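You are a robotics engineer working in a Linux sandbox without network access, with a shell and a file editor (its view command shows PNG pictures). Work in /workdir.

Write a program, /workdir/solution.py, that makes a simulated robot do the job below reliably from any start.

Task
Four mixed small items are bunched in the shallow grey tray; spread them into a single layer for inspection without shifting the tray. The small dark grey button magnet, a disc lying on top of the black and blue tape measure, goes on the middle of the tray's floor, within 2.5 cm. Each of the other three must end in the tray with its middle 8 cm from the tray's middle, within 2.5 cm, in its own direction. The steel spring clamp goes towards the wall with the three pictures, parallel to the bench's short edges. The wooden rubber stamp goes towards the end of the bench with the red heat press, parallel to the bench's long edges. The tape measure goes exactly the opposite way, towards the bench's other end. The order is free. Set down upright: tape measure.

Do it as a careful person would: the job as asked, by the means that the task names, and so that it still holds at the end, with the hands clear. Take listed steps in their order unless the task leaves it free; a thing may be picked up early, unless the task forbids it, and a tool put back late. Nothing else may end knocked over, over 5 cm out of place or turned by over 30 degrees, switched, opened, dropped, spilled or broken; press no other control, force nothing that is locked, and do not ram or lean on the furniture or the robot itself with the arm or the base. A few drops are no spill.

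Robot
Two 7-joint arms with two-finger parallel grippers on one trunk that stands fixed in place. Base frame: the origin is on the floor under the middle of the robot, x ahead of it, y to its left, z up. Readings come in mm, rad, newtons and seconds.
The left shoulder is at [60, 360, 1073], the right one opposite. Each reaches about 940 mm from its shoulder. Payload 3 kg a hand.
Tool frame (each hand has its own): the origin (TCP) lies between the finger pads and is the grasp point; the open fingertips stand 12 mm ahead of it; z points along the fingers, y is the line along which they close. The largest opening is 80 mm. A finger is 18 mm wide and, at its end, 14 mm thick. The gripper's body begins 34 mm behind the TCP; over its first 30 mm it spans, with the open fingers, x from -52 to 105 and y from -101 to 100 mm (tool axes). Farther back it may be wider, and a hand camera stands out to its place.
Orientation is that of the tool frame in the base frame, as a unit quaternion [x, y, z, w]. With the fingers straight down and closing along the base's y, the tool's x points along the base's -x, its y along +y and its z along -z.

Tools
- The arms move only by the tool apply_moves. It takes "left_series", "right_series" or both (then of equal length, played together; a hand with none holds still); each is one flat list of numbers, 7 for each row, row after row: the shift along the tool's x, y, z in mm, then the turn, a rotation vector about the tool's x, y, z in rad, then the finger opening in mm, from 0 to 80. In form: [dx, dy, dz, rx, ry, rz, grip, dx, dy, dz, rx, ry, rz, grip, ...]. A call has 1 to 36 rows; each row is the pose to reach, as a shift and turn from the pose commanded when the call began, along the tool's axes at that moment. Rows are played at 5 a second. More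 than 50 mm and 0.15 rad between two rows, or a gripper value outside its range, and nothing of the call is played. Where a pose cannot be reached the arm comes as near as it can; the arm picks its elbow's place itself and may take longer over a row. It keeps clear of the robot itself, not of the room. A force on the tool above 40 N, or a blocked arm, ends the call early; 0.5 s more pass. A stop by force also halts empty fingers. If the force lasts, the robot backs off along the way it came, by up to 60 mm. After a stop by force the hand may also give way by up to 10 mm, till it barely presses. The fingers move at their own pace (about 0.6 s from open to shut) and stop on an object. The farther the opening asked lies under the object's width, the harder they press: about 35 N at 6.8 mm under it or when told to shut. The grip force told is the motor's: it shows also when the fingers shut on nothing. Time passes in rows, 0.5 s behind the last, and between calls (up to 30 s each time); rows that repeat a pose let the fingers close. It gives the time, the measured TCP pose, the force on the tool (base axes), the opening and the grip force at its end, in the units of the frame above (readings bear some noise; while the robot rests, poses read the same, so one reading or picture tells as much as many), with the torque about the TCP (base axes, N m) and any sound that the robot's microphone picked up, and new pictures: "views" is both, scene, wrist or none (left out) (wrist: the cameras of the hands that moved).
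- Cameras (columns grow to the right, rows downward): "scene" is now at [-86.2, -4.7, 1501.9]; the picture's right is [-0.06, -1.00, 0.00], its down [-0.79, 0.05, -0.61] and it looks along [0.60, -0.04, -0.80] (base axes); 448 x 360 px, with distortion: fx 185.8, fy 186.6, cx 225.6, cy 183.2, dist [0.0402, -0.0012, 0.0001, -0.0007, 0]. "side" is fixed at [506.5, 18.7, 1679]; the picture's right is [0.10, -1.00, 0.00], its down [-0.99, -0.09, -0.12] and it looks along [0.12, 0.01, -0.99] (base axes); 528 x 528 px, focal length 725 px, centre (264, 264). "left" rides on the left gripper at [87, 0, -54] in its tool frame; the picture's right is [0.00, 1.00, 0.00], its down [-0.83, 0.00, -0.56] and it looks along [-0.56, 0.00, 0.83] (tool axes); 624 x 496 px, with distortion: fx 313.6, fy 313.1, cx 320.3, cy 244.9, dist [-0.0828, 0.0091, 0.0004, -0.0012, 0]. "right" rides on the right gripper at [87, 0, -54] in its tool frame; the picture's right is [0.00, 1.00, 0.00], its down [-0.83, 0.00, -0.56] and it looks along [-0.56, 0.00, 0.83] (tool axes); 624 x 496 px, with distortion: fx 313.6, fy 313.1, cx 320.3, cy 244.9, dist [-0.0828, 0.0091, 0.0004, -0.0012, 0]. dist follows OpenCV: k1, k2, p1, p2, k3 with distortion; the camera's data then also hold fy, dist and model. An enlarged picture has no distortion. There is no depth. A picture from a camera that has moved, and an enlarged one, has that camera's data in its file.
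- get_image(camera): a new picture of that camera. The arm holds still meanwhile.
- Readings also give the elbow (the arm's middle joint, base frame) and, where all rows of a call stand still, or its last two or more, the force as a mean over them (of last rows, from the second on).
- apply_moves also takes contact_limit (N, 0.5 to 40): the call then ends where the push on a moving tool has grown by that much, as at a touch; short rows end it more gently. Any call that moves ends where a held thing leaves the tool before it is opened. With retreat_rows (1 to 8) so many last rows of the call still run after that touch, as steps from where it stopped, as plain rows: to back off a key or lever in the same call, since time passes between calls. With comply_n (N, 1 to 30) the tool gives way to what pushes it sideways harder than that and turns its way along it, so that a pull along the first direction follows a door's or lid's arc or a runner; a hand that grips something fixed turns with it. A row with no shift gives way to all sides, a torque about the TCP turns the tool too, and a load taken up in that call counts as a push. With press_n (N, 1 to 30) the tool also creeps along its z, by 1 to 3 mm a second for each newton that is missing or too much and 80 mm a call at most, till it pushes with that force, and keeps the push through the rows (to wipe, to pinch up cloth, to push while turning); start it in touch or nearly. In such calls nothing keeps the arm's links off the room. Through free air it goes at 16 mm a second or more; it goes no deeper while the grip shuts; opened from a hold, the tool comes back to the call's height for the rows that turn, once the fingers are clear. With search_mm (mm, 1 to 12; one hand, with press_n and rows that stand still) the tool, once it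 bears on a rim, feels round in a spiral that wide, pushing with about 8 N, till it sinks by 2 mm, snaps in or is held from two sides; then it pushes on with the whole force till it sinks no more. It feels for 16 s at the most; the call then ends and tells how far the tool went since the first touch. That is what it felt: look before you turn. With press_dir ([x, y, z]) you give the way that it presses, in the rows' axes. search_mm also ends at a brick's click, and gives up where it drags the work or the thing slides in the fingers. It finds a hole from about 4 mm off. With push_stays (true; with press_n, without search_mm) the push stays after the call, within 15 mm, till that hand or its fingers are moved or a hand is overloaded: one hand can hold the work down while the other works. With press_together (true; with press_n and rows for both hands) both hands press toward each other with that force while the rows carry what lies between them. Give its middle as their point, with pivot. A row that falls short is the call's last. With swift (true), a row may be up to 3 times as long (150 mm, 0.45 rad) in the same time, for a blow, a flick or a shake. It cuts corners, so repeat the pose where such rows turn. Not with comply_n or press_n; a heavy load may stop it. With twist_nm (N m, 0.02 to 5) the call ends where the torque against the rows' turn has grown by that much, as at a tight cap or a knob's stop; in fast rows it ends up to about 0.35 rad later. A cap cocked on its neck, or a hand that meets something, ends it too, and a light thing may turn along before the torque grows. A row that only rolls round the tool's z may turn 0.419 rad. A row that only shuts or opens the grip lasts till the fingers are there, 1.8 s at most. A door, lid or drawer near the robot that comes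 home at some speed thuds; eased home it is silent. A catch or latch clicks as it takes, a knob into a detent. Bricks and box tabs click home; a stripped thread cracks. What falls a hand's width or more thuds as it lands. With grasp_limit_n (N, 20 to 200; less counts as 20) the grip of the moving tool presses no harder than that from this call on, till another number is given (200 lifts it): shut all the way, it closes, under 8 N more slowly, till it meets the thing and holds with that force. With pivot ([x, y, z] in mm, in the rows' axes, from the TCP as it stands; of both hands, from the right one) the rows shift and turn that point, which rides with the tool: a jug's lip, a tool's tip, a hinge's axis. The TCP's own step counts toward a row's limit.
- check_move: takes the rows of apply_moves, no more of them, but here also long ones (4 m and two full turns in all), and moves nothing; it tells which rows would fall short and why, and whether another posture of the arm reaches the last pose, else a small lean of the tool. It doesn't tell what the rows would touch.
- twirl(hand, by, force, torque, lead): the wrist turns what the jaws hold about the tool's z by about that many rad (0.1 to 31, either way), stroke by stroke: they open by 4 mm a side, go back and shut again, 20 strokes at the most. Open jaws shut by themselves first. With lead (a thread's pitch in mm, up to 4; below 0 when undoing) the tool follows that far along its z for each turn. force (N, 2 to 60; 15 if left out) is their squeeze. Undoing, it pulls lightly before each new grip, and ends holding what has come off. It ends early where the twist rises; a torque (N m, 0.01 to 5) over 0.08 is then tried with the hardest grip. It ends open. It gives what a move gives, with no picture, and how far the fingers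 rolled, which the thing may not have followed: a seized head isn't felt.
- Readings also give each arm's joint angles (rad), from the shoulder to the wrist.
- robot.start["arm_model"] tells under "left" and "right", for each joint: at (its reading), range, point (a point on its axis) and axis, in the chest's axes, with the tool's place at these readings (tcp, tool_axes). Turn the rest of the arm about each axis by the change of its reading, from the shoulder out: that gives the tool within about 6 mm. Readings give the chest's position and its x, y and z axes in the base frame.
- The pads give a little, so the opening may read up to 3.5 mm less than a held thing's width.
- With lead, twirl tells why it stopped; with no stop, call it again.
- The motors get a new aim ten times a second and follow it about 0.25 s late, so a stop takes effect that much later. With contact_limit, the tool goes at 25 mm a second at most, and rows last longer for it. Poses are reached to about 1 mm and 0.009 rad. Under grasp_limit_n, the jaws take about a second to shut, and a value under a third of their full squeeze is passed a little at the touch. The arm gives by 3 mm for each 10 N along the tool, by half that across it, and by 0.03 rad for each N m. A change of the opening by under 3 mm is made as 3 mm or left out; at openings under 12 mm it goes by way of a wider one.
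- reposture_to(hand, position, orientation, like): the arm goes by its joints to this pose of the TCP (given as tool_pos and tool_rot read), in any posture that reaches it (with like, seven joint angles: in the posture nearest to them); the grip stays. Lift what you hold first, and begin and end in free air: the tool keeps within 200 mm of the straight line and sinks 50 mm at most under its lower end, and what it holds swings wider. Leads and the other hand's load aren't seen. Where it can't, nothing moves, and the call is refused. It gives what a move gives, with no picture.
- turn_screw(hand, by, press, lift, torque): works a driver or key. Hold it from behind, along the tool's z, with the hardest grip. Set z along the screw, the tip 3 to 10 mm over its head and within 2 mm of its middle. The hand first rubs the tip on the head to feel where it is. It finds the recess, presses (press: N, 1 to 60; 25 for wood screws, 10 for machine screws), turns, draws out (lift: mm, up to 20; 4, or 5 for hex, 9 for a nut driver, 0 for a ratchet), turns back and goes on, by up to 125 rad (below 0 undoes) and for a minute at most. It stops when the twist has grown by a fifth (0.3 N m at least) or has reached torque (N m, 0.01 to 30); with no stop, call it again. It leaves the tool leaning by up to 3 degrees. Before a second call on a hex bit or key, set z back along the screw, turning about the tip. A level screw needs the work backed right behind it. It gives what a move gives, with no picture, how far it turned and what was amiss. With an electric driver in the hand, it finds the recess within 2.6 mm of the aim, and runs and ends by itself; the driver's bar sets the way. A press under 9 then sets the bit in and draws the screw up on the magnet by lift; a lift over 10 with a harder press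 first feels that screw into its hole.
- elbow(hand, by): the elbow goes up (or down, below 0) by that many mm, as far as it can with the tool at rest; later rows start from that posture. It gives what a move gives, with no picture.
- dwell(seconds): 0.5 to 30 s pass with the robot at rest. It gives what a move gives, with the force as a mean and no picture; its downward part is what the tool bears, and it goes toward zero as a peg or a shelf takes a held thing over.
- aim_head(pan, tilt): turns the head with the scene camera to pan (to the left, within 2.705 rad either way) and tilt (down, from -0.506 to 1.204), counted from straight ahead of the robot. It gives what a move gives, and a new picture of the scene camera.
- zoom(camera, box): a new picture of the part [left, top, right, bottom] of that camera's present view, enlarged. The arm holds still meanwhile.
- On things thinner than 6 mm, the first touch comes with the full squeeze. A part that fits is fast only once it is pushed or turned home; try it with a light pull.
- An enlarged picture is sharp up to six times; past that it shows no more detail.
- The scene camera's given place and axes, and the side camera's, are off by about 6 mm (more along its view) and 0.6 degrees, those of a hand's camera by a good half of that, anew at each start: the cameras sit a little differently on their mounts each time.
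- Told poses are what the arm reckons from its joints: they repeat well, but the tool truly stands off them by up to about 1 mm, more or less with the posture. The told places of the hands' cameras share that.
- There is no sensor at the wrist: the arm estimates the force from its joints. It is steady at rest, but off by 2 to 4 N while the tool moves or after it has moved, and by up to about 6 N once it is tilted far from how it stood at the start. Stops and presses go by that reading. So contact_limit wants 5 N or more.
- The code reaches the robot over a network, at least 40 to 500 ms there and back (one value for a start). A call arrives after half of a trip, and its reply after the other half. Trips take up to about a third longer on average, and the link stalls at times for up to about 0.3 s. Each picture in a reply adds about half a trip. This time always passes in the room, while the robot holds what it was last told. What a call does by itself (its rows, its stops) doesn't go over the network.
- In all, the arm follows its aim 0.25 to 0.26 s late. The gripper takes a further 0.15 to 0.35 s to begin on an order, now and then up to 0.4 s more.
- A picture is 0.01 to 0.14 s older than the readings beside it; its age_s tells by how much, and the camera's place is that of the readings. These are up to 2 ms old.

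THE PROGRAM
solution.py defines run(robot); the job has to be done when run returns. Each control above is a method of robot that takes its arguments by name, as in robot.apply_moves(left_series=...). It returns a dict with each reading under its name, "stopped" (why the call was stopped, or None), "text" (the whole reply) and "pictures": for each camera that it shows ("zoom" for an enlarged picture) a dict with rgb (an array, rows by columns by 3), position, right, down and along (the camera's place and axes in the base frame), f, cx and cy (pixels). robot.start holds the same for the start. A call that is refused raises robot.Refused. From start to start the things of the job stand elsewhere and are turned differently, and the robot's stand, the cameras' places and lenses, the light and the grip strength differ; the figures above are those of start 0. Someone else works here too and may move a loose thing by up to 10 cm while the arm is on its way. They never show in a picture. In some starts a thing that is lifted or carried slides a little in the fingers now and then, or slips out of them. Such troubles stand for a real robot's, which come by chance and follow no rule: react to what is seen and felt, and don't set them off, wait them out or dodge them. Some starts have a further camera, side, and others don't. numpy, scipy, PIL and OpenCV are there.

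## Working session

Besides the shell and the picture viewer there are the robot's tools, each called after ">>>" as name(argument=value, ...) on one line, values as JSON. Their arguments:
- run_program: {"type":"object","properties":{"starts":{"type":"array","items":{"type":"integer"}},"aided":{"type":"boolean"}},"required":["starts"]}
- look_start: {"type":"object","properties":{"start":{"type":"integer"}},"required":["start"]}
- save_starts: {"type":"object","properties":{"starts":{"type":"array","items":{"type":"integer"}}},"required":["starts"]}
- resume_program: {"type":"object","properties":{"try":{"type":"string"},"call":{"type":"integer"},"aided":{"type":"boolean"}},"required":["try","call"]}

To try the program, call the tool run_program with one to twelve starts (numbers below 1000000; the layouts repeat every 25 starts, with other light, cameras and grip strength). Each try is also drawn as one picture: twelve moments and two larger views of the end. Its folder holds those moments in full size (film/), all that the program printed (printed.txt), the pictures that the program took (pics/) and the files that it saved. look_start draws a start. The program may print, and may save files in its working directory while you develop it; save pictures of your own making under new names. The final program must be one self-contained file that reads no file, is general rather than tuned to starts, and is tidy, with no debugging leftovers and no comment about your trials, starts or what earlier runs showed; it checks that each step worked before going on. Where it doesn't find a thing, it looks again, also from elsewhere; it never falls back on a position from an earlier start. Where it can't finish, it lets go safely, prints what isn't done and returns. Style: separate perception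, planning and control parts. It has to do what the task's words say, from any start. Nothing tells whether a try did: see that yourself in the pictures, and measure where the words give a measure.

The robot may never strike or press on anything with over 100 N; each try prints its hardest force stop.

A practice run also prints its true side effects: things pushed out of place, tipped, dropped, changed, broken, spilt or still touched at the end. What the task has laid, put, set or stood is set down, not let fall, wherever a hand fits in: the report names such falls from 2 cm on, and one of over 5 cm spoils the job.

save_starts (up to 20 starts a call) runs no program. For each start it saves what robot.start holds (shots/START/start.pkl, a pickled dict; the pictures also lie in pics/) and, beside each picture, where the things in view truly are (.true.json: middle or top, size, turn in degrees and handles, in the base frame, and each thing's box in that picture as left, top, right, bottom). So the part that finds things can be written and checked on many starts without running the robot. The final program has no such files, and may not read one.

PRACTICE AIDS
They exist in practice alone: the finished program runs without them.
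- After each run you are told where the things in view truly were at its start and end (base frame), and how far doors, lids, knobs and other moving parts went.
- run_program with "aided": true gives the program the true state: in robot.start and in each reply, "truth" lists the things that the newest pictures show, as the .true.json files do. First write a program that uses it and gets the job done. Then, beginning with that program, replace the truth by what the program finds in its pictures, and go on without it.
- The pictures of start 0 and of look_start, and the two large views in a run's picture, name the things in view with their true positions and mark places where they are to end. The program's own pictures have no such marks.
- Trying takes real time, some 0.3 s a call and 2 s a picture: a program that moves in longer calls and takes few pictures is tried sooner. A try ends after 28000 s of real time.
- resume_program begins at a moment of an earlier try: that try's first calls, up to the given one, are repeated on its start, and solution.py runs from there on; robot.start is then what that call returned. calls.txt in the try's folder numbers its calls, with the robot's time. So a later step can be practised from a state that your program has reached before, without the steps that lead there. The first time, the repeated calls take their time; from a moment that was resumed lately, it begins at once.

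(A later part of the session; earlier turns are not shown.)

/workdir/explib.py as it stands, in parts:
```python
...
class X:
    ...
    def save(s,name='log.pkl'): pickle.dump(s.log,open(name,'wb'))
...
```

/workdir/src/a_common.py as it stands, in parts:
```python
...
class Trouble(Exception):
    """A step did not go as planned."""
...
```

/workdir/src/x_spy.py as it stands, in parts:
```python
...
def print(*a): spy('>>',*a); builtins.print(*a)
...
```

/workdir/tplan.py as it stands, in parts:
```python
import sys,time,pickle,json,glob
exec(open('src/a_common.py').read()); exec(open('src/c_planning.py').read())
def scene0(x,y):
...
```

```bash
cd /workdir && cat src/d_control.py src/e_job.py; cat build.sh
```

```text
# =============================================================================
# Control
# =============================================================================

REST_POSITION = {"left": (380.0, 400.0, 1100.0), "right": (380.0, -400.0, 1100.0)}
TOUCH, FIRM_TOUCH = 6.0, 11.0   # N
SLIDING_DEPTH = 1.5             # the arm gives by that much, and so presses lightly


class Slip(Trouble):
    """The held item has left the fingers."""


class Arm:
    """One arm with its gripper."""

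    def __init__(self, robot, hand):
        self.robot, self.hand = robot, hand
        self.reach = Reach(robot.start, hand)
        self.reading = robot.start
        self.opening = 80.0         # as last ordered
        self.held_width = None

    @property
    def axes(self):
        return Rotation.from_quat(self.reading[self.hand + "_tool_rot"]).as_matrix()

    @property
    def pose(self):
        axes = self.axes
        heading = np.arctan2(axes[0, 1], -axes[1, 1])
        pitch = np.arctan2(axes[:, 2] @ direction(heading), -axes[2, 2])
        return self.reach.unwound(np.array([*self.reading[self.hand + "_tool_pos"], heading, pitch]))

    @property
    def gap(self):
        return self.reading[self.hand + "_opening"]

    def look(self, mount):
        """A new view of the hand's camera."""
        view = View(self.robot.get_image(camera=self.hand)["pictures"][self.hand], mount)
        view.hide_fingers(self.pose[:3], self.axes, self.gap)
        return view

    def play(self, rows, **options):
        series = {self.hand + "_series": np.ravel(rows).tolist()}
        try:
            self.reading = self.robot.apply_moves(**series, **options)
        except self.robot.Refused as refusal:
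            raise Trouble(f"a move was refused: {refusal}") from refusal
        if self.held_width and self.gap < self.held_width / 2:
            raise Slip("it slipped out of the fingers")

    def follow(self, path, **options):
        """Goes through the poses; tells whether nothing stopped it."""
        for first in range(0, len(path), 36):
            part, start = path[first:first + 36], self.axes
            shifts = (part[:, :3] - self.pose[:3]) @ start
            turns = Rotation.from_matrix(start.T @ tool_axes(part)).as_rotvec()
            self.play(np.column_stack([shifts, turns, np.full(len(part), self.opening)]), **options)
            if self.reading["stopped"]:
                return False
        return True

    def line(self, target, step, turn_step=0.12):
        start = self.pose
        change = target - start
        rows = max(np.linalg.norm(change[:3]) / step, np.linalg.norm(change[3:]) / turn_step)
        return np.linspace(start, target, int(rows) + 2)[1:]

    def is_at(self, target, within):
        error = self.pose - target
        return np.linalg.norm(error[:3]) < within and np.abs(error[3:]).max() < within * DEG

    def travel(self, target):
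        """Goes through free air, drawing the arm in where the straight way is out of reach."""
        for _ in range(3):
            path = self.line(target, 30, 0.11)
            lacking = np.clip(25 - self.reach.margins(path)[0], 0, None)
            lacking = np.minimum(lacking, 12 * np.minimum(np.arange(len(path)) + 1, np.arange(len(path))[::-1]))
            path[:, :3] -= lacking[:, None] * direction(self.reach.bearing(path))
            if not self.follow(path):
                raise Trouble("the arm was stopped on its way")
            if self.is_at(target, 2.5):
                return
        raise Trouble("the arm does not reach its aim")

    def creep(self, target, step=5.0):
        """Goes slowly among the items; tells whether it arrived without meeting anything."""
        for limit in (TOUCH + 1, FIRM_TOUCH):
            if self.follow(self.line(target, step, 0.07), contact_limit=limit):
                return self.is_at(target, 3.0)
        return False

    def touch_down(self, expected, below=6.0, early=2.0):
        """Sinks till it bears on something; tells how far above the expected pose that was."""
        target = raised(expected, -below)
        if self.follow(self.line(raised(expected, 5), 4.0), contact_limit=TOUCH):
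            self.follow(self.line(target, 1.5), contact_limit=TOUCH)
        for _ in range(4):      # the force reading is noisy: an early touch has to repeat
            height = self.pose[2]
            if height < expected[2] + early:
                break
            self.follow(self.line(target, 1.5), contact_limit=FIRM_TOUCH)
            if self.pose[2] > height - 0.8:
                break
        return self.pose[2] - expected[2]

    def rise_to(self, height, step=25.0):
        pose = self.pose
        if pose[2] < height - 1:
            self.follow(self.line(raised(pose, height - pose[2]), step))

    def set_opening(self, opening):
        self.opening, self.held_width = opening, None
        self.play([0, 0, 0, 0, 0, 0, opening])

    def grip(self, width):
        """Shuts the fingers and checks that they hold something that wide."""
        self.set_opening(0.0)
        if abs(self.gap - width) > 4.0:
            raise Trouble(f"the fingers closed to {self.gap:.0f} mm, not {width:.0f}")
        self.held_width = self.gap

    def rest(self):
        self.opening = 80.0
        self.travel(self.reach.unwound(np.array([*REST_POSITION[self.hand], np.pi, 0.0])))

    def feel_floor(self, pose, top):
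        """Touches the floor lightly at a pose; tells how much higher it lies than expected."""
        self.opening = PROBING_OPENING
        self.travel(raised(pose, top - pose[2]))
        try:
            if not self.creep(raised(pose, 20)):
                raise Trouble("the hand met something on its way to the floor")
            return self.touch_down(pose, below=15.0, early=-15.0)
        finally:
            self.withdraw(top)

    def reach_down(self, move):
        """Brings the fingers round the item, or onto it."""
        if move.grip.tip_gap:
            arrived = self.creep(move.pick)
        else:
            arrived = self.creep(raised(move.pick, 10)) and abs(self.touch_down(move.pick)) < 4.0
        if not arrived:
            raise Trouble("the hand met something on its way down")

    def slide(self, move):
        """Draws the item along the floor under the fingertips."""
        path = self.line(move.place, 4.0)
        path[:, 2] = self.pose[2] - SLIDING_DEPTH
        if not self.follow(path, contact_limit=2 * FIRM_TOUCH):
            raise Trouble("it met something as it slid")

    def carry(self, place, height):
        """Lifts the held item and takes it over a place; tells whether the way was free."""
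        self.rise_to(height, 5.0)
        return self.creep(raised(place, height - place[2]))

    def deliver(self, move):
        """Grips the item and sets it down at its new place, or else back at its old one."""
        self.grip(move.grip.width)
        height = move.level + move.lift
        if self.carry(move.place, height) and self.touch_down(move.place) < 12.0:
            return
        if self.carry(move.pick, max(height, self.pose[2] + LIFTS[0])):
            self.touch_down(move.pick)
        else:
            self.touch_down(raised(self.pose, move.place[2] - self.pose[2]))
        raise Trouble("it touched something too soon, and was taken back")

    def withdraw(self, top):
        """Lets go, and rises straight up to that height."""
        if self.opening == 0:
            self.set_opening(self.gap + RELEASE_GAP)
        self.rise_to(self.pose[2] + 15, 5.0)
        self.rise_to(top)


# =============================================================================
# The job
# =============================================================================

HEAD_AIMS = ((0.0, 0.5), (0.0, 0.9), (-0.8, 0.5), (0.8, 0.5), (-1.6, 0.5), (1.6, 0.5))      # pan, tilt
VIEW_HEIGHT = 340.0
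VIEWPOINTS = ((0, 0, 0), (65, 45, 0), (-65, 45, 0), (-65, -45, 0), (65, -45, 0), (0, 0, 180), (0, 0, 90))
MOST_MOVES = 30


class Job:
    """Ties perception, planning and control together."""

    def __init__(self, robot):
        self.robot = robot
        self.arms = {hand: Arm(robot, hand) for hand in HANDS}
        self.arm = None         # the one that is over the tray
        self.mounts = {}        # how each hand's camera sits
        self.scene = None
        self.dropped = set()    # items that slipped, and have yet to be set down

    def run(self):
        for arm in self.arms.values():
            arm.rest()
        self.get_bearings()
        reaches = {hand: arm.reach for hand, arm in self.arms.items()}
        served = None       # stays first in line, so that what was parked for it is not put back too soon
        for _ in range(MOST_MOVES):
            self.survey()
            waiting = sorted(self.waiting(), key=lambda name: name != served)
            if not waiting:
                return
            move, served = Planner(self.scene, reaches, self.arm.hand).next_move(waiting)
            try:
                self.carry_out(move)
            except Trouble as trouble:
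                print(f"{move.item.name}: {trouble}; looking again")
        self.survey()

    def waiting(self):
        """The items that are not known to be set down at their goals."""
        items = self.scene.items if self.scene else {}
        return [name for name in ORDER if name not in items or name in self.dropped
                or items[name].support or self.scene.miss(items[name]) > GOAL_LIMIT]

    @property
    def top(self):
        return self.scene.tray[2] + TRAVEL_HEIGHT

    def look_around(self):
        """Finds the tray roughly, and the press and the pictures, with the head's camera."""
        tray, share, press, pictures = None, 0.5, None, None
        for pan, tilt in HEAD_AIMS:
            view = View(self.robot.aim_head(pan=pan, tilt=tilt)["pictures"]["scene"])
            ahead = np.array([*700 * direction(pan)[:2], USUAL_BENCH_HEIGHT, pan])
            found = find_tray(view, ahead, (350, 500), 6, np.arange(0, 180, 4) * DEG, np.arange(-100, 151, 50))
            if found[1] > share:
                tray, share = found
            press = find_press(view, USUAL_BENCH_HEIGHT) if press is None else press
            pictures = find_pictures(view) if pictures is None else pictures
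            if share > 0.85 and press is not None and pictures is not None:
                break
        for name, found in (("tray", tray), ("heat press", press), ("pictures", pictures)):
            if found is None:
                raise Trouble(f"the {name} cannot be seen")
        return tray, press, pictures

    def get_bearings(self):
        """Measures the tray, the camera that looks at it, and the way in which each item goes."""
        tray, press, pictures = self.look_around()
        self.arm = min(self.arms.values(), key=lambda arm: np.linalg.norm(arm.reach.shoulder - tray[:3]))
        views, tray = self.circle(tray)
        tray = self.calibrate(views, tray, 30.0)
        self.scene = Scene(tray, item_ways(rib_direction(views, tray), tray, press, pictures))
        for _ in range(3):      # the camera alone cannot tell its own height from the tray's
            self.survey()
            pose = probing_pose(self.arm.reach, self.scene, self.arm.pose[3])
            try:
                higher = self.arm.feel_floor(pose, self.top)
            except Trouble as trouble:
                print(f"{trouble}; looking again")
                continue
            if abs(higher) < 10:
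                self.scene.tray = self.calibrate(views, raised(tray, higher), 0.1)
                return
        raise Trouble("the tray's floor cannot be felt")

    def circle(self, tray):
        """Views of the tray with the hand turned three ways, and the tray as the first one shows it."""
        arm, views = self.arm, []
        side = np.sign(arm.reach.shoulder[1])
        for turn in (180, 90 * side, 0, -90 * side, 135 * side):
            view = self.view_of(tray[:3], arm.reach.bearing(tray) + turn * DEG)
            if not views:
                yaws, heights = np.arange(-10, 11, 2) * DEG, np.arange(-75, 76, 15)
                found, share = find_tray(view, tray, (110, 110), 3, yaws, heights)
                if share < 0.8:
                    continue
                tray = found
            views.append(view)
            if len(views) == 3:
                return views, tray
        raise Trouble("the hand's camera does not find the tray")

    def calibrate(self, views, tray, height_spread):
        """Finds how the hand's camera sits; gives the tray's pose."""
        tray, mount, share = fit_tray(views, tray, (30, 30, height_spread, 0.2))
        if share < 0.8:
            raise Trouble("the views of the tray do not agree")
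        self.mounts[self.arm.hand] = mount
        for view in views:
            view.mount = mount
        return tray

    def view_of(self, target, heading):
        arm = self.arm
        arm.opening = 80.0
        arm.travel(viewing_pose(arm.reach, target, heading, VIEW_HEIGHT))
        return arm.look(self.mounts.get(arm.hand, np.zeros(6)))

    def survey(self):
        """Finds the tray and all items anew, from as many viewpoints as that takes."""
        scene, heading = self.scene, self.arm.pose[3]
        scene.items = {}
        for x, y, turn in VIEWPOINTS:
            view = self.view_of(to_world(scene.tray, np.array([[x, y, 0.0]]))[0], heading + turn * DEG)
            tray = track_tray(view, scene.tray)
            if tray is not None:
                scene.tray = tray
                TrayView(view, tray).find_missing(scene.items)
            if len(scene.items) == len(ORDER):
                return

    def carry_out(self, move):
        """Makes one move; whatever happens, the hand ends empty and above the tray."""
        if move.hand != self.arm.hand:
            self.arm.rest()
            self.arm = self.arms[move.hand]
        if move.hand not in self.mounts:
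            views, tray = self.circle(self.scene.tray)
            self.calibrate(views, raised(tray, self.scene.tray[2] - tray[2]), 0.3)
        arm, name = self.arm, move.item.name
        arm.opening = move.grip.opening
        arm.travel(raised(move.pick, self.top - move.pick[2]))
        move = self.aimed(move)
        try:
            arm.reach_down(move)
            if move.grip.slides:
                self.check_under_fingertips(move)
                arm.slide(move)
            else:
                arm.deliver(move)
            self.dropped.discard(name)
        except Slip:
            self.dropped.add(name)
            raise
        finally:
            arm.withdraw(self.top)

    def sight(self, item):
        view = TrayView(self.arm.look(self.mounts[self.arm.hand]), self.scene.tray)
        return view.refit(item.name, self.scene.items)

    def aimed(self, move):
        """The move, corrected by a look from just above the item."""
        sighting = self.sight(move.item)
        pose, old = sighting.item.pose.copy(), move.item.pose
        if move.grip.headings == ANY_HEADING:
            pose[3] = old[3]
        if sighting.on_edges < 0.35 or np.linalg.norm(pose[:2] - old[:2]) > 6 or abs(pose[3] - old[3]) > 8 * DEG:
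            raise Trouble("it is no longer where it was")
        return replace(move, item=replace(move.item, pose=pose), pick=carried(move.pick, old, pose))

    def check_under_fingertips(self, move):
        """A touch does not tell which part of the clamp it met; the magnet is too small for that to matter."""
        if move.item.name == CLAMP and self.sight(move.item).on_edges < 0.2:
            raise Trouble("it is no longer where it was")

    def finish(self):
        """Takes the hand clear and tells what is left undone."""
        if self.arm:
            try:
                self.arm.rest()
            except Trouble as trouble:
                print(f"The hand is not back at rest: {trouble}.")
        waiting = self.waiting()
        print("Not done: " + ", ".join(waiting) + "." if waiting else "All four items lie at their places.")


def run(robot):
    job = Job(robot)
    try:
        job.run()
    except (Trouble, robot.Refused) as trouble:
        print(f"Stopping: {trouble}.")
    job.finish()
#!/bin/sh
cd /workdir/src && cat a_common.py b1.py b2.py c_planning.py d_control.py e_job.py > ../solution.py
[ "$1" = spy ] && cat x_spy.py >> ../solution.py
cd .. && python3 -c "import solution" && wc -l solution.py
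```

```bash
cd /workdir && cat src/x_spy.py | head -90; tail -15 runs/014_start620/spy.txt; ls runs/014_start620 | head -20
```

```text
# ---- dev only: logs truth (when aided) and pictures; the job never sees the truth
import pickle, time, builtins
FORCES=False
OUT=open('spy.txt','w')
def spy(*a): builtins.print(*a,file=OUT,flush=True)
def print(*a): spy('>>',*a); builtins.print(*a)
TN={'rubber stamp':STAMP,'steel spring clamp':CLAMP,'button magnet':MAGNET,'tape measure':TAPE}
class Spy:
    def __init__(s,robot): s.r=robot; s.start=robot.start; s.Refused=robot.Refused; s.n=0; s.T={}; s.note(robot.start,'start')
    def note(s,r,what):
        ch=[]
        for t in r.get('truth') or []:
            n=t['name']
            if n.startswith('tray') and 'top' in t: n='tray'; t=dict(t,centre=t['top'])
            elif n not in TN: continue
            o=s.T.get(n)
            if o and (np.abs(np.subtract(o['centre'],t['centre'])).max()>1.5 or abs(wrap((o['yaw']-t['yaw'])*DEG))>3*DEG or abs(o.get('tilt',0)-t.get('tilt',0))>2): ch.append((n,t['centre'],t['yaw'],t.get('tilt')))
            s.T[n]=t
        if ch or r.get('stopped'): spy('     #%d t=%s %s'%(s.n,r.get('time'),what),[r.get(h+'_tool_pos') for h in HANDS if h in what],[r.get(h+'_opening') for h in HANDS if h in what],[r.get(h+'_contact_force') for h in HANDS if h in what] if FORCES else '',(r.get('stopped') or '')[:75],ch)
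        if 'sound' in r.get('text','') or 'thud' in r.get('text',''): spy('     SOUND',[l for l in r['text'].split('\n') if 'sound' in l or 'thud' in l or 'hear' in l])
    def __getattr__(s,k):
        def f(**kw):
            r=getattr(s.r,k)(**kw); s.n+=1; s.note(r,k+' '+' '.join(a if a!='camera' else kw[a]+'cam' for a in kw))
            return r
        return f
LOG=[]; JOB=[]
def wrapm(cls,name,before=None,after=None):
    old=getattr(cls,name)
    def f(self,*a,**k):
        if before: before(self,*a)
        r=old(self,*a,**k)
        if after: after(self,r,*a)
        return r
    setattr(cls,name,f)
def note_look(arm,view,mount):
    import sys
    j=JOB[0]; fr=sys._getframe(2); tag=fr.f_code.co_name
    if tag in ('view_of','sight'): tag=fr.f_back.f_code.co_name
    LOG.append(dict(tag=tag,n=j.robot.n,cam=arm.hand,pic=view.picture,mount=mount,truth=dict(j.robot.T),tool=(arm.pose,arm.axes,arm.gap),tray=j.scene and j.scene.tray.copy(),items=j.scene and {n:(i.pose,i.support,next(k for k,s in SHAPES.items() if s is i.shape)) for n,i in j.scene.items.items()}))
wrapm(Arm,'look',after=note_look)
def note_survey(j,r):
    T=j.robot.T; out=[]
    for k,n in TN.items():
        i=j.scene.items.get(n)
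        if i is None: out.append(n+' MISSING')
        elif k in T:
            e=to_world(i.pose,i.shape.middles)[-1][:2]-T[k]['centre'][:2]; out.append('%s %.1f,%.1f%s'%(n[-6:],*e,' WRONG' if np.abs(e).max()>4 else ''))
    spy('  survey #%d'%j.robot.n,out,'miss',{n[-6:]:round(float(j.scene.miss(i)),1) for n,i in j.scene.items.items()})
wrapm(Job,'survey',after=note_survey)
def note_move(j,m):
    r=j.arms[m.hand].reach
    spy('MOVE',m.item.name,m.hand,('slide ' if m.grip.slides else '')+('park' if j.scene.miss(m.item,np.append(to_world(m.place[:4],to_local(m.pick[:4],m.item.pose[None,:3]))[0],m.item.pose[3]+m.place[3]-m.pick[3]))>GOAL_LIMIT else 'goal'),'pick',np.round(m.pick[:3]),'place',np.round(m.place[:3]),'head %.0f>%.0f pitch %.0f lift %.0f cost %.2f'%(m.pick[3]/DEG,m.place[3]/DEG,m.pick[4]/DEG,m.lift,m.cost),'stretch',np.round([r.margins(p)[0] for p in (m.pick,m.place)]))
wrapm(Job,'carry_out',before=note_move)
wrapm(Job,'aimed',after=lambda j,r,m: spy('  aimed',np.round((r.pick-m.pick)[:4]/[1,1,1,DEG],1)))
wrapm(Job,'calibrate',after=lambda j,r,*a: spy('  calibrated',np.round(r,2),np.round(j.mounts[j.arm.hand]/[1,1,1,DEG,DEG,DEG],2),j.robot.T.get('tray',{}).get('top')))
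wrapm(TrayView,'refit',after=lambda j,r,*a: spy('  refit %s edges %.2f visible %.2f colour %.2f'%(r.item.name,r.on_edges,r.visible,r.colour)))
wrapm(Job,'__init__',after=lambda j,r,*a: JOB.append(j))
_run=run
def run(robot):
    R=Spy(robot)
    try: _run(R)
    finally:
        if 'tray' in R.T:
            c=np.array(R.T['tray']['top'][:2]); G={'rubber stamp':45,'tape measure':-135,'steel spring clamp':-45}
            spy('FINAL',{k[-6:]:(round(float(np.linalg.norm(R.T[k]['centre'][:2]-c-(80*direction(G[k]*DEG)[:2] if k in G else 0))),1),R.T[k]['tilt']) for k in TN})
        for e in LOG: e['pic']=dict(e['pic'],rgb=cv2.imencode('.webp',e['pic']['rgb'],[cv2.IMWRITE_WEBP_QUALITY,101])[1])
        pickle.dump(LOG,open('log.pkl','wb'))
     #105 t=270.8 apply_moves left_series [[694.4, 90.6, 823.2]] [31.9]   [('tape measure', [692.0, 91.0, 809.0], 167.0, 1)]
     #106 t=275.3 apply_moves left_series contact_limit [[718.6, 13.6, 823.9]] [31.9]   [('tape measure', [717.0, 14.0, 810.0], 166.0, 1)]
     #107 t=276.6 apply_moves left_series contact_limit [[719.4, 13.3, 816.7]] [31.9]   [('tape measure', [717.0, 13.0, 803.0], 166.0, 1)]
     #108 t=279.1 apply_moves left_series contact_limit [[719.5, 13.5, 811.7]] [31.9]  stopped in row 8 (left hand): the force on the tool changed by as much as w [('tape measure', [718.0, 14.0, 798.0], 166.0, 0)]
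  survey #113 [' stamp -0.4,0.1', ' clamp 1.1,-0.8', 'magnet 0.7,-0.3', 'easure 1.3,-2.2'] miss {' stamp': 91.0, 'easure': 2.3, ' clamp': 10.9, 'magnet': 4.8}
MOVE rubber stamp left goal pick [744. 143. 827.] place [833. 127. 827.] head 164>164 pitch -8 lift 12 cost 0.52 stretch [115.  25.]
  refit rubber stamp edges 0.57 visible 1.00 colour 0.95
  aimed [ 0.2 -0.1 -0.   0. ]
     #118 t=299.0 apply_moves left_series [[743.2, 142.7, 837.8]] [30.0]   [('rubber stamp', [743.0, 143.0, 815.0], -134.0, 0)]
     #119 t=303.7 apply_moves left_series contact_limit [[833.0, 126.8, 839.3]] [30.0]   [('rubber stamp', [833.0, 127.0, 817.0], -135.0, 1)]
     #120 t=305.1 apply_moves left_series contact_limit [[834.0, 127.3, 832.2]] [30.0]   [('rubber stamp', [834.0, 127.0, 810.0], -134.0, 0)]
     #121 t=307.5 apply_moves left_series contact_limit [[833.9, 127.0, 827.2]] [30.0]  stopped in row 7 (left hand): the force on the tool changed by as much as w [('rubber stamp', [834.0, 127.0, 805.0], -134.0, 0)]
  survey #126 [' stamp 1.1,0.8', ' clamp 1.3,-0.7', 'magnet 0.9,-0.3', 'easure 1.3,-2.0'] miss {' stamp': 1.9, 'easure': 2.2, ' clamp': 10.9, 'magnet': 4.7}
>> All four items lie at their places.
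FINAL {' stamp': (0.7, 0), ' clamp': (13.0, 0), 'magnet': (5.0, 0), 'easure': (3.5, 0)}
calls.txt
film
film.png
log.pkl
pics
printed.txt
solution.py
spy.txt
```

```bash
cd /workdir && python3 - <<'E'
p='src/d_control.py'
s=open(p).read()
s=s.replace('raise Trouble("the hand met something on its way down")','raise Trouble("the hand met something on its way down, or missed it")')
open(p,'w').write(s)
p='src/a_common.py'
s=open(p).read().rstrip('\n')+'\n'
open(p,'w').write(s)
for f in ('b1','b2','c_planning','d_control','e_job'):
    p='src/%s.py'%f
    s=open(p).read().strip('\n')
    open(p,'w').write('\n\n'+s+'\n')
E
./build.sh; awk 'length>120{print FILENAME": "FNR": "length}' solution.py; grep -n -i "spy\|truth\|pickle\|open(\|debug\|TODO\|start [0-9]\|trial" solution.py; python3 -m pyflakes solution.py 2>&1 | head; python3 -m pycodestyle --max-line-length=120 solution.py 2>&1 | head; grep -n -B3 -A2 "^# =====" solution.py | head -80
```

```text
1361 solution.py
python3.13: No module named pyflakes
python3.13: No module named pycodestyle
17-from scipy.spatial import ConvexHull
18-from scipy.spatial.transform import Rotation
19-
20:# =============================================================================
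21-# Geometry and shapes
22:# =============================================================================
23-
24-DEG = np.pi / 180
--
265-        return np.minimum(wall, np.maximum(85 - beyond, height - 80)).min(-1)
266-
267-
268:# =============================================================================
269-# Perception
270:# =============================================================================
271-
272-USUAL_BENCH_HEIGHT = 750.0      # a first guess; the fit and a touch replace it
--
689-        return self.fit(items[name], [other for other in items.values() if other.name != name])
690-
691-
692:# =============================================================================
693-# Planning
694:# =============================================================================
695-
696-ORDER = (CLAMP, MAGNET, TAPE, STAMP)    # low things first: tall ones stand in the hand's way
--
983-        return poses[keep], cost[keep] + EXTRA_MOVE
984-
985-
986:# =============================================================================
987-# Control
988:# =============================================================================
989-
990-REST_POSITION = {"left": (380.0, 400.0, 1100.0), "right": (380.0, -400.0, 1100.0)}
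--
1163-        self.rise_to(top)
1164-
1165-
1166:# =============================================================================
1167-# The job
1168:# =============================================================================
1169-
1170-HEAD_AIMS = ((0.0, 0.5), (0.0, 0.9), (-0.8, 0.5), (0.8, 0.5), (-1.6, 0.5), (1.6, 0.5))      # pan, tilt
```

>>> run_program(starts=[700,701,702,703,704,705,706,707,708,709,710,711])

```text
start 700: the program ran to its end; ended at 157 s after 73 calls; force stops 0; side effects: none; picture: runs/015_start700/film.png
truly, at the start (base frame, mm): rubber stamp middle [705.0, 129.0, 803.0], turned -135.0 degrees; tray for finished work top [705.0, 45.0, 764.0], turned -135.0 degrees; steel spring clamp middle [669.0, 10.0, 773.0], turned -135.0 degrees; button magnet middle [624.0, 50.0, 833.0], turned -137.0 degrees; tape measure middle [623.0, 48.0, 797.0], turned -135.0 degrees; clamp arm middle [685.0, -6.0, 773.0], turned to 0.0 degrees (shut -32.0, open 0.0); tray for finished work middle [705.0, 45.0, 777.0], turned -135.0 degrees
truly, at the end (base frame, mm): rubber stamp middle [762.0, 101.0, 803.0], turned -135.0 degrees; tray for finished work top [705.0, 45.0, 764.0], turned -135.0 degrees; steel spring clamp middle [753.0, -6.0, 773.0], turned -135.0 degrees; button magnet middle [704.0, 44.0, 766.0], turned -137.0 degrees; tape measure middle [648.0, -12.0, 797.0], turned -135.0 degrees
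truly, parts that move: clamp arm turns from -32 (shut) to 0 (open) degrees: 0 at the start, 0 to 0 on the way, 0 at the end
All four items lie at their places.

start 701: the program ran to its end; ended at 150 s after 72 calls; force stops 0; side effects: none; picture: runs/015_start701/film.png
truly, at the start (base frame, mm): rubber stamp middle [785.0, 49.0, 803.0], turned -135.0 degrees; tray for finished work top [785.0, -35.0, 764.0], turned -135.0 degrees; steel spring clamp middle [749.0, -70.0, 773.0], turned -135.0 degrees; button magnet middle [704.0, -30.0, 833.0], turned -137.0 degrees; tape measure middle [703.0, -32.0, 797.0], turned -135.0 degrees; clamp arm middle [764.0, -86.0, 773.0], turned to 0.0 degrees (shut -32.0, open 0.0); tray for finished work middle [785.0, -35.0, 777.0], turned -135.0 degrees; press plug middle [1001.0, 131.0, 814.0], turned 135.0 degrees
truly, at the end (base frame, mm): rubber stamp middle [842.0, 20.0, 803.0], turned -135.0 degrees; tray for finished work top [785.0, -35.0, 764.0], turned -135.0 degrees; steel spring clamp middle [830.0, -78.0, 773.0], turned -178.0 degrees; button magnet middle [785.0, -37.0, 766.0], turned -153.0 degrees; tape measure middle [728.0, -94.0, 797.0], turned -134.0 degrees
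truly, parts that move: clamp arm turns from -32 (shut) to 0 (open) degrees: 0 at the start, 0 to 0 on the way, 0 at the end
spring clamp: the hand met something on its way down, or missed it; looking again
All four items lie at their places.

start 702: the program ran to its end; ended at 152 s after 74 calls; force stops 0; side effects: none; picture: runs/015_start702/film.png
truly, at the start (base frame, mm): rubber stamp middle [659.0, 37.0, 803.0], turned -135.0 degrees; tray for finished work top [659.0, -48.0, 764.0], turned -135.0 degrees; steel spring clamp middle [623.0, -83.0, 773.0], turned -135.0 degrees; button magnet middle [578.0, -42.0, 833.0], turned -137.0 degrees; tape measure middle [577.0, -44.0, 797.0], turned -135.0 degrees; clamp arm middle [639.0, -98.0, 773.0], turned to 0.0 degrees (shut -32.0, open 0.0); tray for finished work middle [659.0, -48.0, 777.0], turned -135.0 degrees
truly, at the end (base frame, mm): rubber stamp middle [715.0, 7.0, 803.0], turned -135.0 degrees; tray for finished work top [659.0, -48.0, 764.0], turned -135.0 degrees; steel spring clamp middle [708.0, -100.0, 773.0], turned -135.0 degrees; button magnet middle [660.0, -46.0, 766.0], turned -137.0 degrees; tape measure middle [601.0, -107.0, 797.0], turned -136.0 degrees
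truly, parts that move: clamp arm turns from -32 (shut) to 0 (open) degrees: 0 at the start, 0 to 0 on the way, 0 at the end
All four items lie at their places.

start 703: the program ran to its end; ended at 159 s after 73 calls; force stops 0; side effects: none; picture: runs/015_start703/film.png
truly, at the start (base frame, mm): rubber stamp middle [689.0, 138.0, 803.0], turned -135.0 degrees; tray for finished work top [689.0, 53.0, 764.0], turned -135.0 degrees; steel spring clamp middle [654.0, 18.0, 773.0], turned -135.0 degrees; button magnet middle [609.0, 59.0, 833.0], turned -137.0 degrees; tape measure middle [608.0, 57.0, 797.0], turned -135.0 degrees; clamp arm middle [669.0, 3.0, 773.0], turned to 0.0 degrees (shut -32.0, open 0.0); tray for finished work middle [689.0, 53.0, 777.0], turned -135.0 degrees; sunset transfer middle [958.0, -286.0, 760.0], its own corners [[981.0, -146.0, 760.0], [821.0, -323.0, 760.0], [936.0, -426.0, 760.0], [1095.0, -249.0, 760.0]], 100% lying open
truly, at the end (base frame, mm): rubber stamp middle [746.0, 109.0, 803.0], turned -135.0 degrees; tray for finished work top [690.0, 52.0, 764.0], turned -135.0 degrees; steel spring clamp middle [742.0, 3.0, 773.0], turned -135.0 degrees; button magnet middle [689.0, 55.0, 766.0], turned -138.0 degrees; tape measure middle [631.0, -6.0, 797.0], turned -134.0 degrees
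truly, parts that move: clamp arm turns from -32 (shut) to 0 (open) degrees: 0 at the start, 0 to 0 on the way, 0 at the end
All four items lie at their places.

start 704: the program ran to its end; ended at 194 s after 90 calls; force stops 0; side effects: none; picture: runs/015_start704/film.png
truly, at the start (base frame, mm): rubber stamp middle [687.0, 148.0, 803.0], turned -135.0 degrees; tray for finished work top [687.0, 63.0, 764.0], turned -135.0 degrees; steel spring clamp middle [651.0, 28.0, 773.0], turned -135.0 degrees; button magnet middle [606.0, 69.0, 833.0], turned -137.0 degrees; tape measure middle [605.0, 67.0, 797.0], turned -135.0 degrees; clamp arm middle [666.0, 13.0, 773.0], turned to 0.0 degrees (shut -32.0, open 0.0); tray for finished work middle [687.0, 63.0, 777.0], turned -135.0 degrees
truly, at the end (base frame, mm): rubber stamp middle [743.0, 119.0, 803.0], turned -135.0 degrees; tray for finished work top [687.0, 63.0, 764.0], turned -135.0 degrees; steel spring clamp middle [738.0, 13.0, 773.0], turned -135.0 degrees; button magnet middle [687.0, 64.0, 766.0], turned -137.0 degrees; tape measure middle [629.0, 5.0, 797.0], turned -135.0 degrees
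truly, parts that move: clamp arm turns from -32 (shut) to 0 (open) degrees: 0 at the start, 0 to 0 on the way, 0 at the end
rubber stamp: it touched something too soon, and was taken back; looking again
All four items lie at their places.

start 705: the program ran to its end; ended at 149 s after 75 calls; force stops 0; side effects: none; picture: runs/015_start705/film.png
truly, at the start (base frame, mm): rubber stamp middle [706.0, 14.0, 803.0], turned -135.0 degrees; tray for finished work top [706.0, -71.0, 764.0], turned -135.0 degrees; steel spring clamp middle [671.0, -106.0, 773.0], turned -135.0 degrees; button magnet middle [626.0, -66.0, 833.0], turned -137.0 degrees; tape measure middle [625.0, -67.0, 797.0], turned -135.0 degrees; clamp arm middle [686.0, -122.0, 773.0], turned to 0.0 degrees (shut -32.0, open 0.0); tray for finished work middle [706.0, -71.0, 777.0], turned -135.0 degrees
truly, at the end (base frame, mm): rubber stamp middle [762.0, -15.0, 803.0], turned -136.0 degrees; tray for finished work top [706.0, -71.0, 764.0], turned -135.0 degrees; steel spring clamp middle [758.0, -123.0, 773.0], turned -135.0 degrees; button magnet middle [707.0, -68.0, 766.0], turned -138.0 degrees; tape measure middle [649.0, -129.0, 797.0], turned -135.0 degrees
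truly, parts that move: clamp arm turns from -32 (shut) to 0 (open) degrees: 0 at the start, 0 to 0 on the way, 0 at the end
All four items lie at their places.

start 706: the program ran to its end; ended at 177 s after 73 calls; force stops 0; side effects: none; picture: runs/015_start706/film.png
truly, at the start (base frame, mm): rubber stamp middle [686.0, 148.0, 803.0], turned -135.0 degrees; tray for finished work top [686.0, 64.0, 764.0], turned -135.0 degrees; steel spring clamp middle [650.0, 29.0, 773.0], turned -135.0 degrees; button magnet middle [605.0, 69.0, 833.0], turned -137.0 degrees; tape measure middle [604.0, 67.0, 797.0], turned -135.0 degrees; clamp arm middle [665.0, 13.0, 773.0], turned to 0.0 degrees (shut -32.0, open 0.0); tray for finished work middle [686.0, 64.0, 777.0], turned -135.0 degrees
truly, at the end (base frame, mm): rubber stamp middle [744.0, 121.0, 803.0], turned -135.0 degrees; tray for finished work top [686.0, 64.0, 764.0], turned -135.0 degrees; steel spring clamp middle [738.0, 14.0, 773.0], turned -135.0 degrees; button magnet middle [686.0, 66.0, 766.0], turned -137.0 degrees; tape measure middle [629.0, 6.0, 797.0], turned -135.0 degrees
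truly, parts that move: clamp arm turns from -32 (shut) to 0 (open) degrees: 0 at the start, 0 to 0 on the way, 0 at the end
All four items lie at their places.

start 707: the program ran to its end; ended at 152 s after 73 calls; force stops 0; side effects: none; picture: runs/015_start707/film.png
truly, at the start (base frame, mm): rubber stamp middle [675.0, 160.0, 803.0], turned -135.0 degrees; tray for finished work top [675.0, 75.0, 764.0], turned -135.0 degrees; steel spring clamp middle [639.0, 40.0, 773.0], turned -135.0 degrees; button magnet middle [594.0, 81.0, 833.0], turned -137.0 degrees; tape measure middle [593.0, 79.0, 797.0], turned -135.0 degrees; clamp arm middle [654.0, 25.0, 773.0], turned to 0.0 degrees (shut -32.0, open 0.0); tray for finished work middle [675.0, 75.0, 777.0], turned -135.0 degrees; sunset transfer middle [958.0, -357.0, 760.0], its own corners [[981.0, -217.0, 760.0], [821.0, -394.0, 760.0], [936.0, -497.0, 760.0], [1095.0, -320.0, 760.0]], 100% lying open
truly, at the end (base frame, mm): rubber stamp middle [732.0, 131.0, 803.0], turned -135.0 degrees; tray for finished work top [675.0, 75.0, 764.0], turned -135.0 degrees; steel spring clamp middle [721.0, 24.0, 773.0], turned -135.0 degrees; button magnet middle [675.0, 77.0, 766.0], turned -137.0 degrees; tape measure middle [618.0, 18.0, 797.0], turned -135.0 degrees
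truly, parts that move: clamp arm turns from -32 (shut) to 0 (open) degrees: 0 at the start, 0 to 0 on the way, 0 at the end
All four items lie at their places.

start 708: the program ran to its end; ended at 186 s after 85 calls; force stops 0; side effects: none; picture: runs/015_start708/film.png
truly, at the start (base frame, mm): rubber stamp middle [674.0, 52.0, 803.0], turned -135.0 degrees; tray for finished work top [674.0, -33.0, 764.0], turned -135.0 degrees; steel spring clamp middle [638.0, -68.0, 773.0], turned -135.0 degrees; button magnet middle [593.0, -27.0, 833.0], turned -137.0 degrees; tape measure middle [592.0, -29.0, 797.0], turned -135.0 degrees; tray for finished work middle [674.0, -33.0, 777.0], turned -135.0 degrees; clamp arm middle [653.0, -83.0, 773.0], turned to 0.0 degrees (shut -32.0, open 0.0); press plug middle [1001.0, 131.0, 814.0], turned 135.0 degrees
truly, at the end (base frame, mm): rubber stamp middle [731.0, 24.0, 803.0], turned -135.0 degrees; tray for finished work top [674.0, -33.0, 764.0], turned -135.0 degrees; steel spring clamp middle [730.0, -97.0, 773.0], turned 31.0 degrees; button magnet middle [674.0, -34.0, 766.0], turned -137.0 degrees; tape measure middle [617.0, -91.0, 797.0], turned -136.0 degrees
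truly, parts that move: clamp arm turns from -32 (shut) to 0 (open) degrees: 0 at the start, 0 to 0 on the way, 0 at the end
spring clamp: the hand met something on its way down, or missed it; looking again
All four items lie at their places.

start 709: the program ran to its end; ended at 153 s after 75 calls; force stops 0; side effects: none; picture: runs/015_start709/film.png
truly, at the start (base frame, mm): rubber stamp middle [672.0, 92.0, 803.0], turned -135.0 degrees; tray for finished work top [672.0, 7.0, 764.0], turned -135.0 degrees; steel spring clamp middle [636.0, -28.0, 773.0], turned -135.0 degrees; button magnet middle [591.0, 13.0, 833.0], turned -137.0 degrees; tape measure middle [590.0, 11.0, 797.0], turned -135.0 degrees; clamp arm middle [651.0, -43.0, 773.0], turned to 0.0 degrees (shut -32.0, open 0.0); tray for finished work middle [672.0, 7.0, 777.0], turned -135.0 degrees
truly, at the end (base frame, mm): rubber stamp middle [727.0, 63.0, 803.0], turned -135.0 degrees; tray for finished work top [672.0, 7.0, 764.0], turned -135.0 degrees; steel spring clamp middle [724.0, -45.0, 773.0], turned -135.0 degrees; button magnet middle [673.0, 7.0, 766.0], turned -138.0 degrees; tape measure middle [614.0, -51.0, 797.0], turned -136.0 degrees
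truly, parts that move: clamp arm turns from -32 (shut) to 0 (open) degrees: 0 at the start, 0 to 0 on the way, 0 at the end
All four items lie at their places.

start 710: the program ran to its end; ended at 165 s after 73 calls; force stops 0; side effects: none; picture: runs/015_start710/film.png
truly, at the start (base frame, mm): rubber stamp middle [685.0, 149.0, 803.0], turned -135.0 degrees; tray for finished work top [685.0, 64.0, 764.0], turned -135.0 degrees; steel spring clamp middle [649.0, 29.0, 773.0], turned -135.0 degrees; button magnet middle [604.0, 70.0, 833.0], turned -137.0 degrees; tape measure middle [604.0, 68.0, 797.0], turned -135.0 degrees; clamp arm middle [665.0, 14.0, 773.0], turned to 0.0 degrees (shut -32.0, open 0.0); tray for finished work middle [685.0, 64.0, 777.0], turned -135.0 degrees
truly, at the end (base frame, mm): rubber stamp middle [744.0, 120.0, 803.0], turned -135.0 degrees; tray for finished work top [685.0, 64.0, 764.0], turned -135.0 degrees; steel spring clamp middle [728.0, 13.0, 773.0], turned -136.0 degrees; button magnet middle [686.0, 65.0, 766.0], turned -137.0 degrees; tape measure middle [630.0, 9.0, 797.0], turned -136.0 degrees
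truly, parts that move: clamp arm turns from -32 (shut) to 0 (open) degrees: 0 at the start, 0 to 0 on the way, 0 at the end
All four items lie at their places.

start 711: the program ran to its end; ended at 235 s after 104 calls; force stops 0; side effects: none; picture: runs/015_start711/film.png
truly, at the start (base frame, mm): rubber stamp middle [780.0, 125.0, 803.0], turned -135.0 degrees; tray for finished work top [780.0, 40.0, 764.0], turned -135.0 degrees; steel spring clamp middle [744.0, 5.0, 773.0], turned -135.0 degrees; button magnet middle [699.0, 46.0, 833.0], turned -137.0 degrees; tape measure middle [698.0, 44.0, 797.0], turned -135.0 degrees; clamp arm middle [760.0, -10.0, 773.0], turned to 0.0 degrees (shut -32.0, open 0.0); tray for finished work middle [780.0, 40.0, 777.0], turned -135.0 degrees
truly, at the end (base frame, mm): rubber stamp middle [836.0, 96.0, 803.0], turned -135.0 degrees; tray for finished work top [780.0, 40.0, 764.0], turned -135.0 degrees; steel spring clamp middle [830.0, -11.0, 773.0], turned -129.0 degrees; button magnet middle [780.0, 60.0, 766.0], turned -137.0 degrees; tape measure middle [724.0, -17.0, 797.0], turned -131.0 degrees
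truly, parts that move: clamp arm turns from -32 (shut) to 0 (open) degrees: 0 at the start, 0 to 0 on the way, 0 at the end
All four items lie at their places.
```

```bash
cd /workdir && ls runs/015_start711 runs/015_start711/pics | head -60; cat runs/015_start711/printed.txt; cut -c1-200 runs/015_start711/calls.txt | tail -75
cat > score.py <<'E'
import numpy as np,sys
# start: tray, stamp, clamp, magnet, tape (x,y[,z])
def score(D):
    d=lambda a:np.array([np.cos(np.radians(a)),np.sin(np.radians(a))])*80
    for s,(tr,st,cl,mg,tp) in D.items():
        tr=np.array(tr,float)
        print(s,*['%s %4.1f'%(n,np.linalg.norm(np.array(p[:2])-tr-g)) for n,p,g in(('stamp',st,d(45)),('clamp',cl,d(-45)),('magnet',mg,0),('tape',tp,d(-135)))])
E
python3 - <<'E'
from score import score
score({700:((705,45),(762,101),(753,-6),(704,44),(648,-12)),
701:((785,-35),(842,20),(830,-78),(785,-37),(728,-94)),
702:((659,-48),(715,7),(708,-100),(660,-46),(601,-107)),
703:((690,52),(746,109),(742,3),(689,55),(631,-6)),
704:((687,63),(743,119),(738,13),(687,64),(629,5)),
705:((706,-71),(762,-15),(758,-123),(707,-68),(649,-129)),
706:((686,64),(744,121),(738,14),(686,66),(629,6)),
707:((675,75),(732,131),(721,24),(675,77),(618,18)),
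708:((674,-33),(731,24),(730,-97),(674,-34),(617,-91)),
709:((672,7),(727,63),(724,-45),(673,7),(614,-51)),
710:((685,64),(744,120),(728,13),(686,65),(630,9)),
711:((780,40),(836,96),(830,-11),(780,60),(724,-17))})
E
```

```text
runs/015_start711:
calls.txt
film
film.png
pics
printed.txt
solution.py

runs/015_start711/pics:
000_left.json
000_left.png
000_right.json
000_right.png
000_scene.json
000_scene.png
000_side.json
000_side.png
003_scene.json
003_scene.png
005_left.json
005_left.png
008_left.json
008_left.png
010_left.json
010_left.png
014_left.json
014_left.png
016_left.json
016_left.png
028_left.json
028_left.png
031_left.json
031_left.png
048_left.json
048_left.png
052_left.json
052_left.png
066_left.json
066_left.png
069_left.json
069_left.png
082_left.json
082_left.png
085_left.json
085_left.png
089_left.json
089_left.png
095_left.json
095_left.png
098_left.json
098_left.png
110_left.json
110_left.png
113_left.json
113_left.png
125_left.json
125_left.png
All four items lie at their places.
30 67.2 s apply_moves
31 71.2 s apply_moves
32 75.7 s apply_moves
33 77.2 s apply_moves
34 78.4 s apply_moves
35 79.8 s apply_moves
36 81.2 s apply_moves
37 83.6 s apply_moves
38 83.7 s get_image
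39 98.3 s apply_moves
40 100.7 s apply_moves
41 100.8 s get_image
42 104.1 s apply_moves
43 105.8 s apply_moves
44 107.1 s apply_moves
45 112.7 s apply_moves
46 113.9 s apply_moves
47 116.2 s apply_moves
48 117.7 s apply_moves
49 119.1 s apply_moves
50 120.1 s apply_moves
51 122.3 s apply_moves
52 122.4 s get_image
53 129.0 s apply_moves
54 129.1 s get_image
55 133.1 s apply_moves
56 134.8 s apply_moves
57 136.0 s apply_moves
58 142.0 s apply_moves
59 143.0 s apply_moves
60 145.1 s apply_moves
61 146.4 s apply_moves
62 147.8 s apply_moves
63 149.0 s apply_moves
64 151.2 s apply_moves
65 151.3 s get_image
66 156.3 s apply_moves
67 156.4 s get_image
68 160.5 s apply_moves
69 161.6 s apply_moves
70 163.2 s apply_moves
71 163.3 s get_image
72 168.9 s apply_moves
73 170.3 s apply_moves
74 171.8 s apply_moves
75 173.9 s apply_moves
76 174.0 s get_image
77 178.7 s apply_moves
78 178.8 s get_image
79 182.9 s apply_moves
80 184.7 s apply_moves
81 185.9 s apply_moves
82 193.5 s apply_moves
83 194.5 s apply_moves
84 196.7 s apply_moves
85 197.7 s apply_moves
86 199.1 s apply_moves
87 200.3 s apply_moves
88 202.0 s apply_moves
89 202.1 s get_image
90 207.2 s apply_moves
91 207.3 s get_image
92 210.6 s apply_moves
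93 211.8 s apply_moves
94 213.1 s apply_moves
95 216.3 s apply_moves
96 217.4 s apply_moves
97 219.5 s apply_moves
98 220.7 s apply_moves
99 222.1 s apply_moves
100 223.1 s apply_moves
101 224.9 s apply_moves
102 225.0 s get_image
103 234.1 s apply_moves
104 234.9 s apply_moves
700 stamp  0.7 clamp 10.2 magnet  1.4 tape  0.6
701 stamp  1.6 clamp 17.8 magnet  2.0 tape  2.5
702 stamp  1.7 clamp  8.8 magnet  2.2 tape  2.8
703 stamp  0.7 clamp  8.8 magnet  3.2 tape  2.8
704 stamp  0.8 clamp  8.6 magnet  1.0 tape  2.0
705 stamp  0.8 clamp  6.5 magnet  3.2 tape  1.5
706 stamp  1.5 clamp  8.0 magnet  2.0 tape  1.5
707 stamp  0.7 clamp 11.9 magnet  2.0 tape  0.6
708 stamp  0.6 clamp  7.5 magnet  1.0 tape  1.5
709 stamp  1.7 clamp  6.5 magnet  1.0 tape  2.0
710 stamp  2.5 clamp 14.7 magnet  1.4 tape  2.2
711 stamp  0.8 clamp  8.6 magnet 20.0 tape  0.7
```

View /workdir/runs/015_start711/film.png

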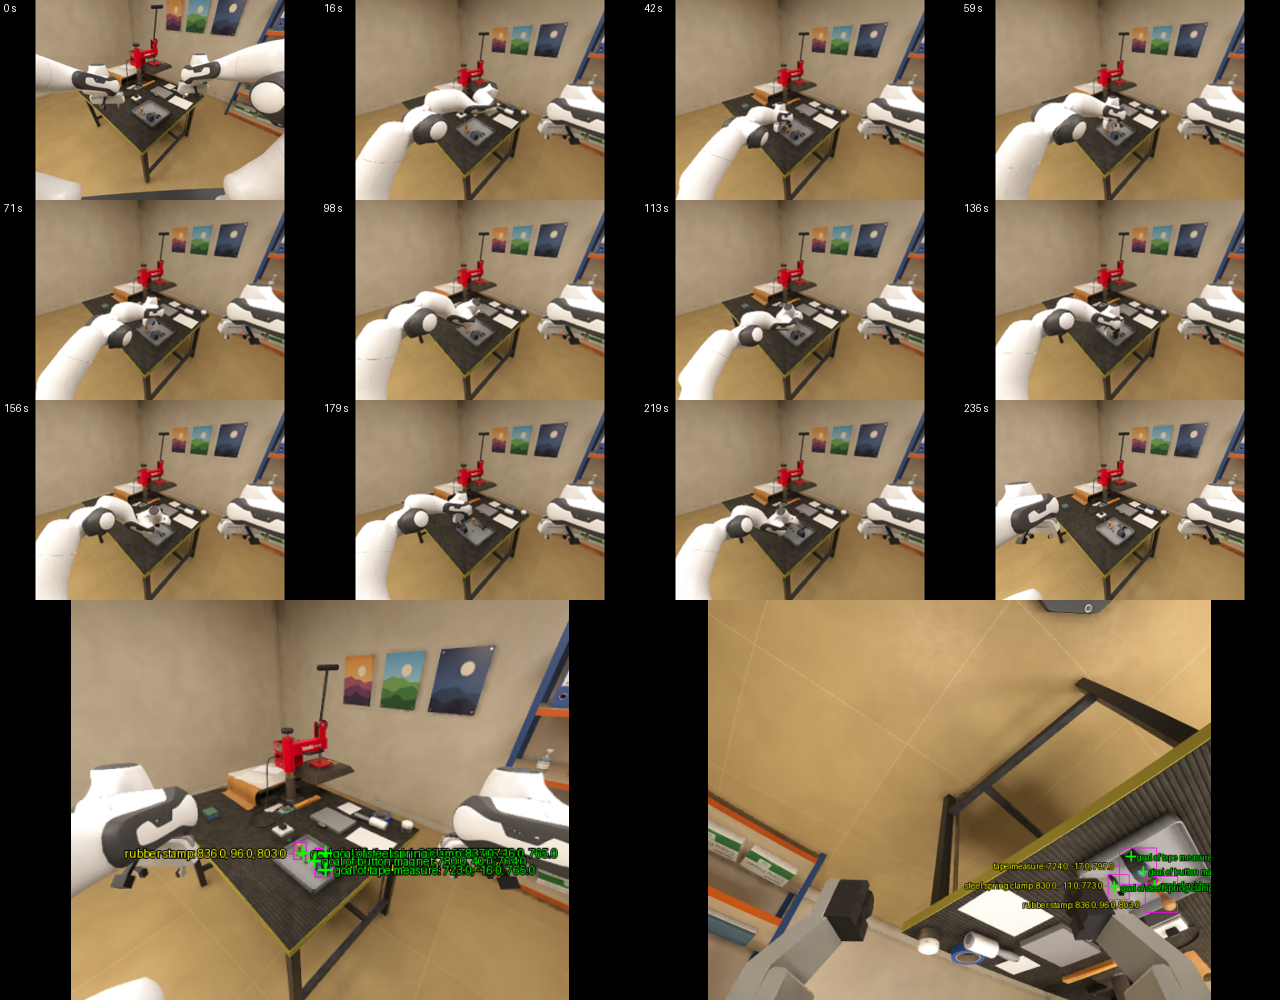

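```bash
cd /workdir && python3 - <<'E'
from PIL import Image, ImageDraw
import glob
fs=[f for f in sorted(glob.glob('runs/015_start711/pics/*_left.png'))][4:]
W,H=416,331
im=Image.new('RGB',(W*4,H*4))
for i,f in enumerate(fs[:16]):
    a=Image.open(f).convert('RGB').resize((W,H))
    ImageDraw.Draw(a).text((4,4),f.split('/')[-1],fill=(255,255,0))
    im.paste(a,((i%4)*W,(i//4)*H))
im.save('v/m711.png'); print(len(fs))
E
```

```text
16
```

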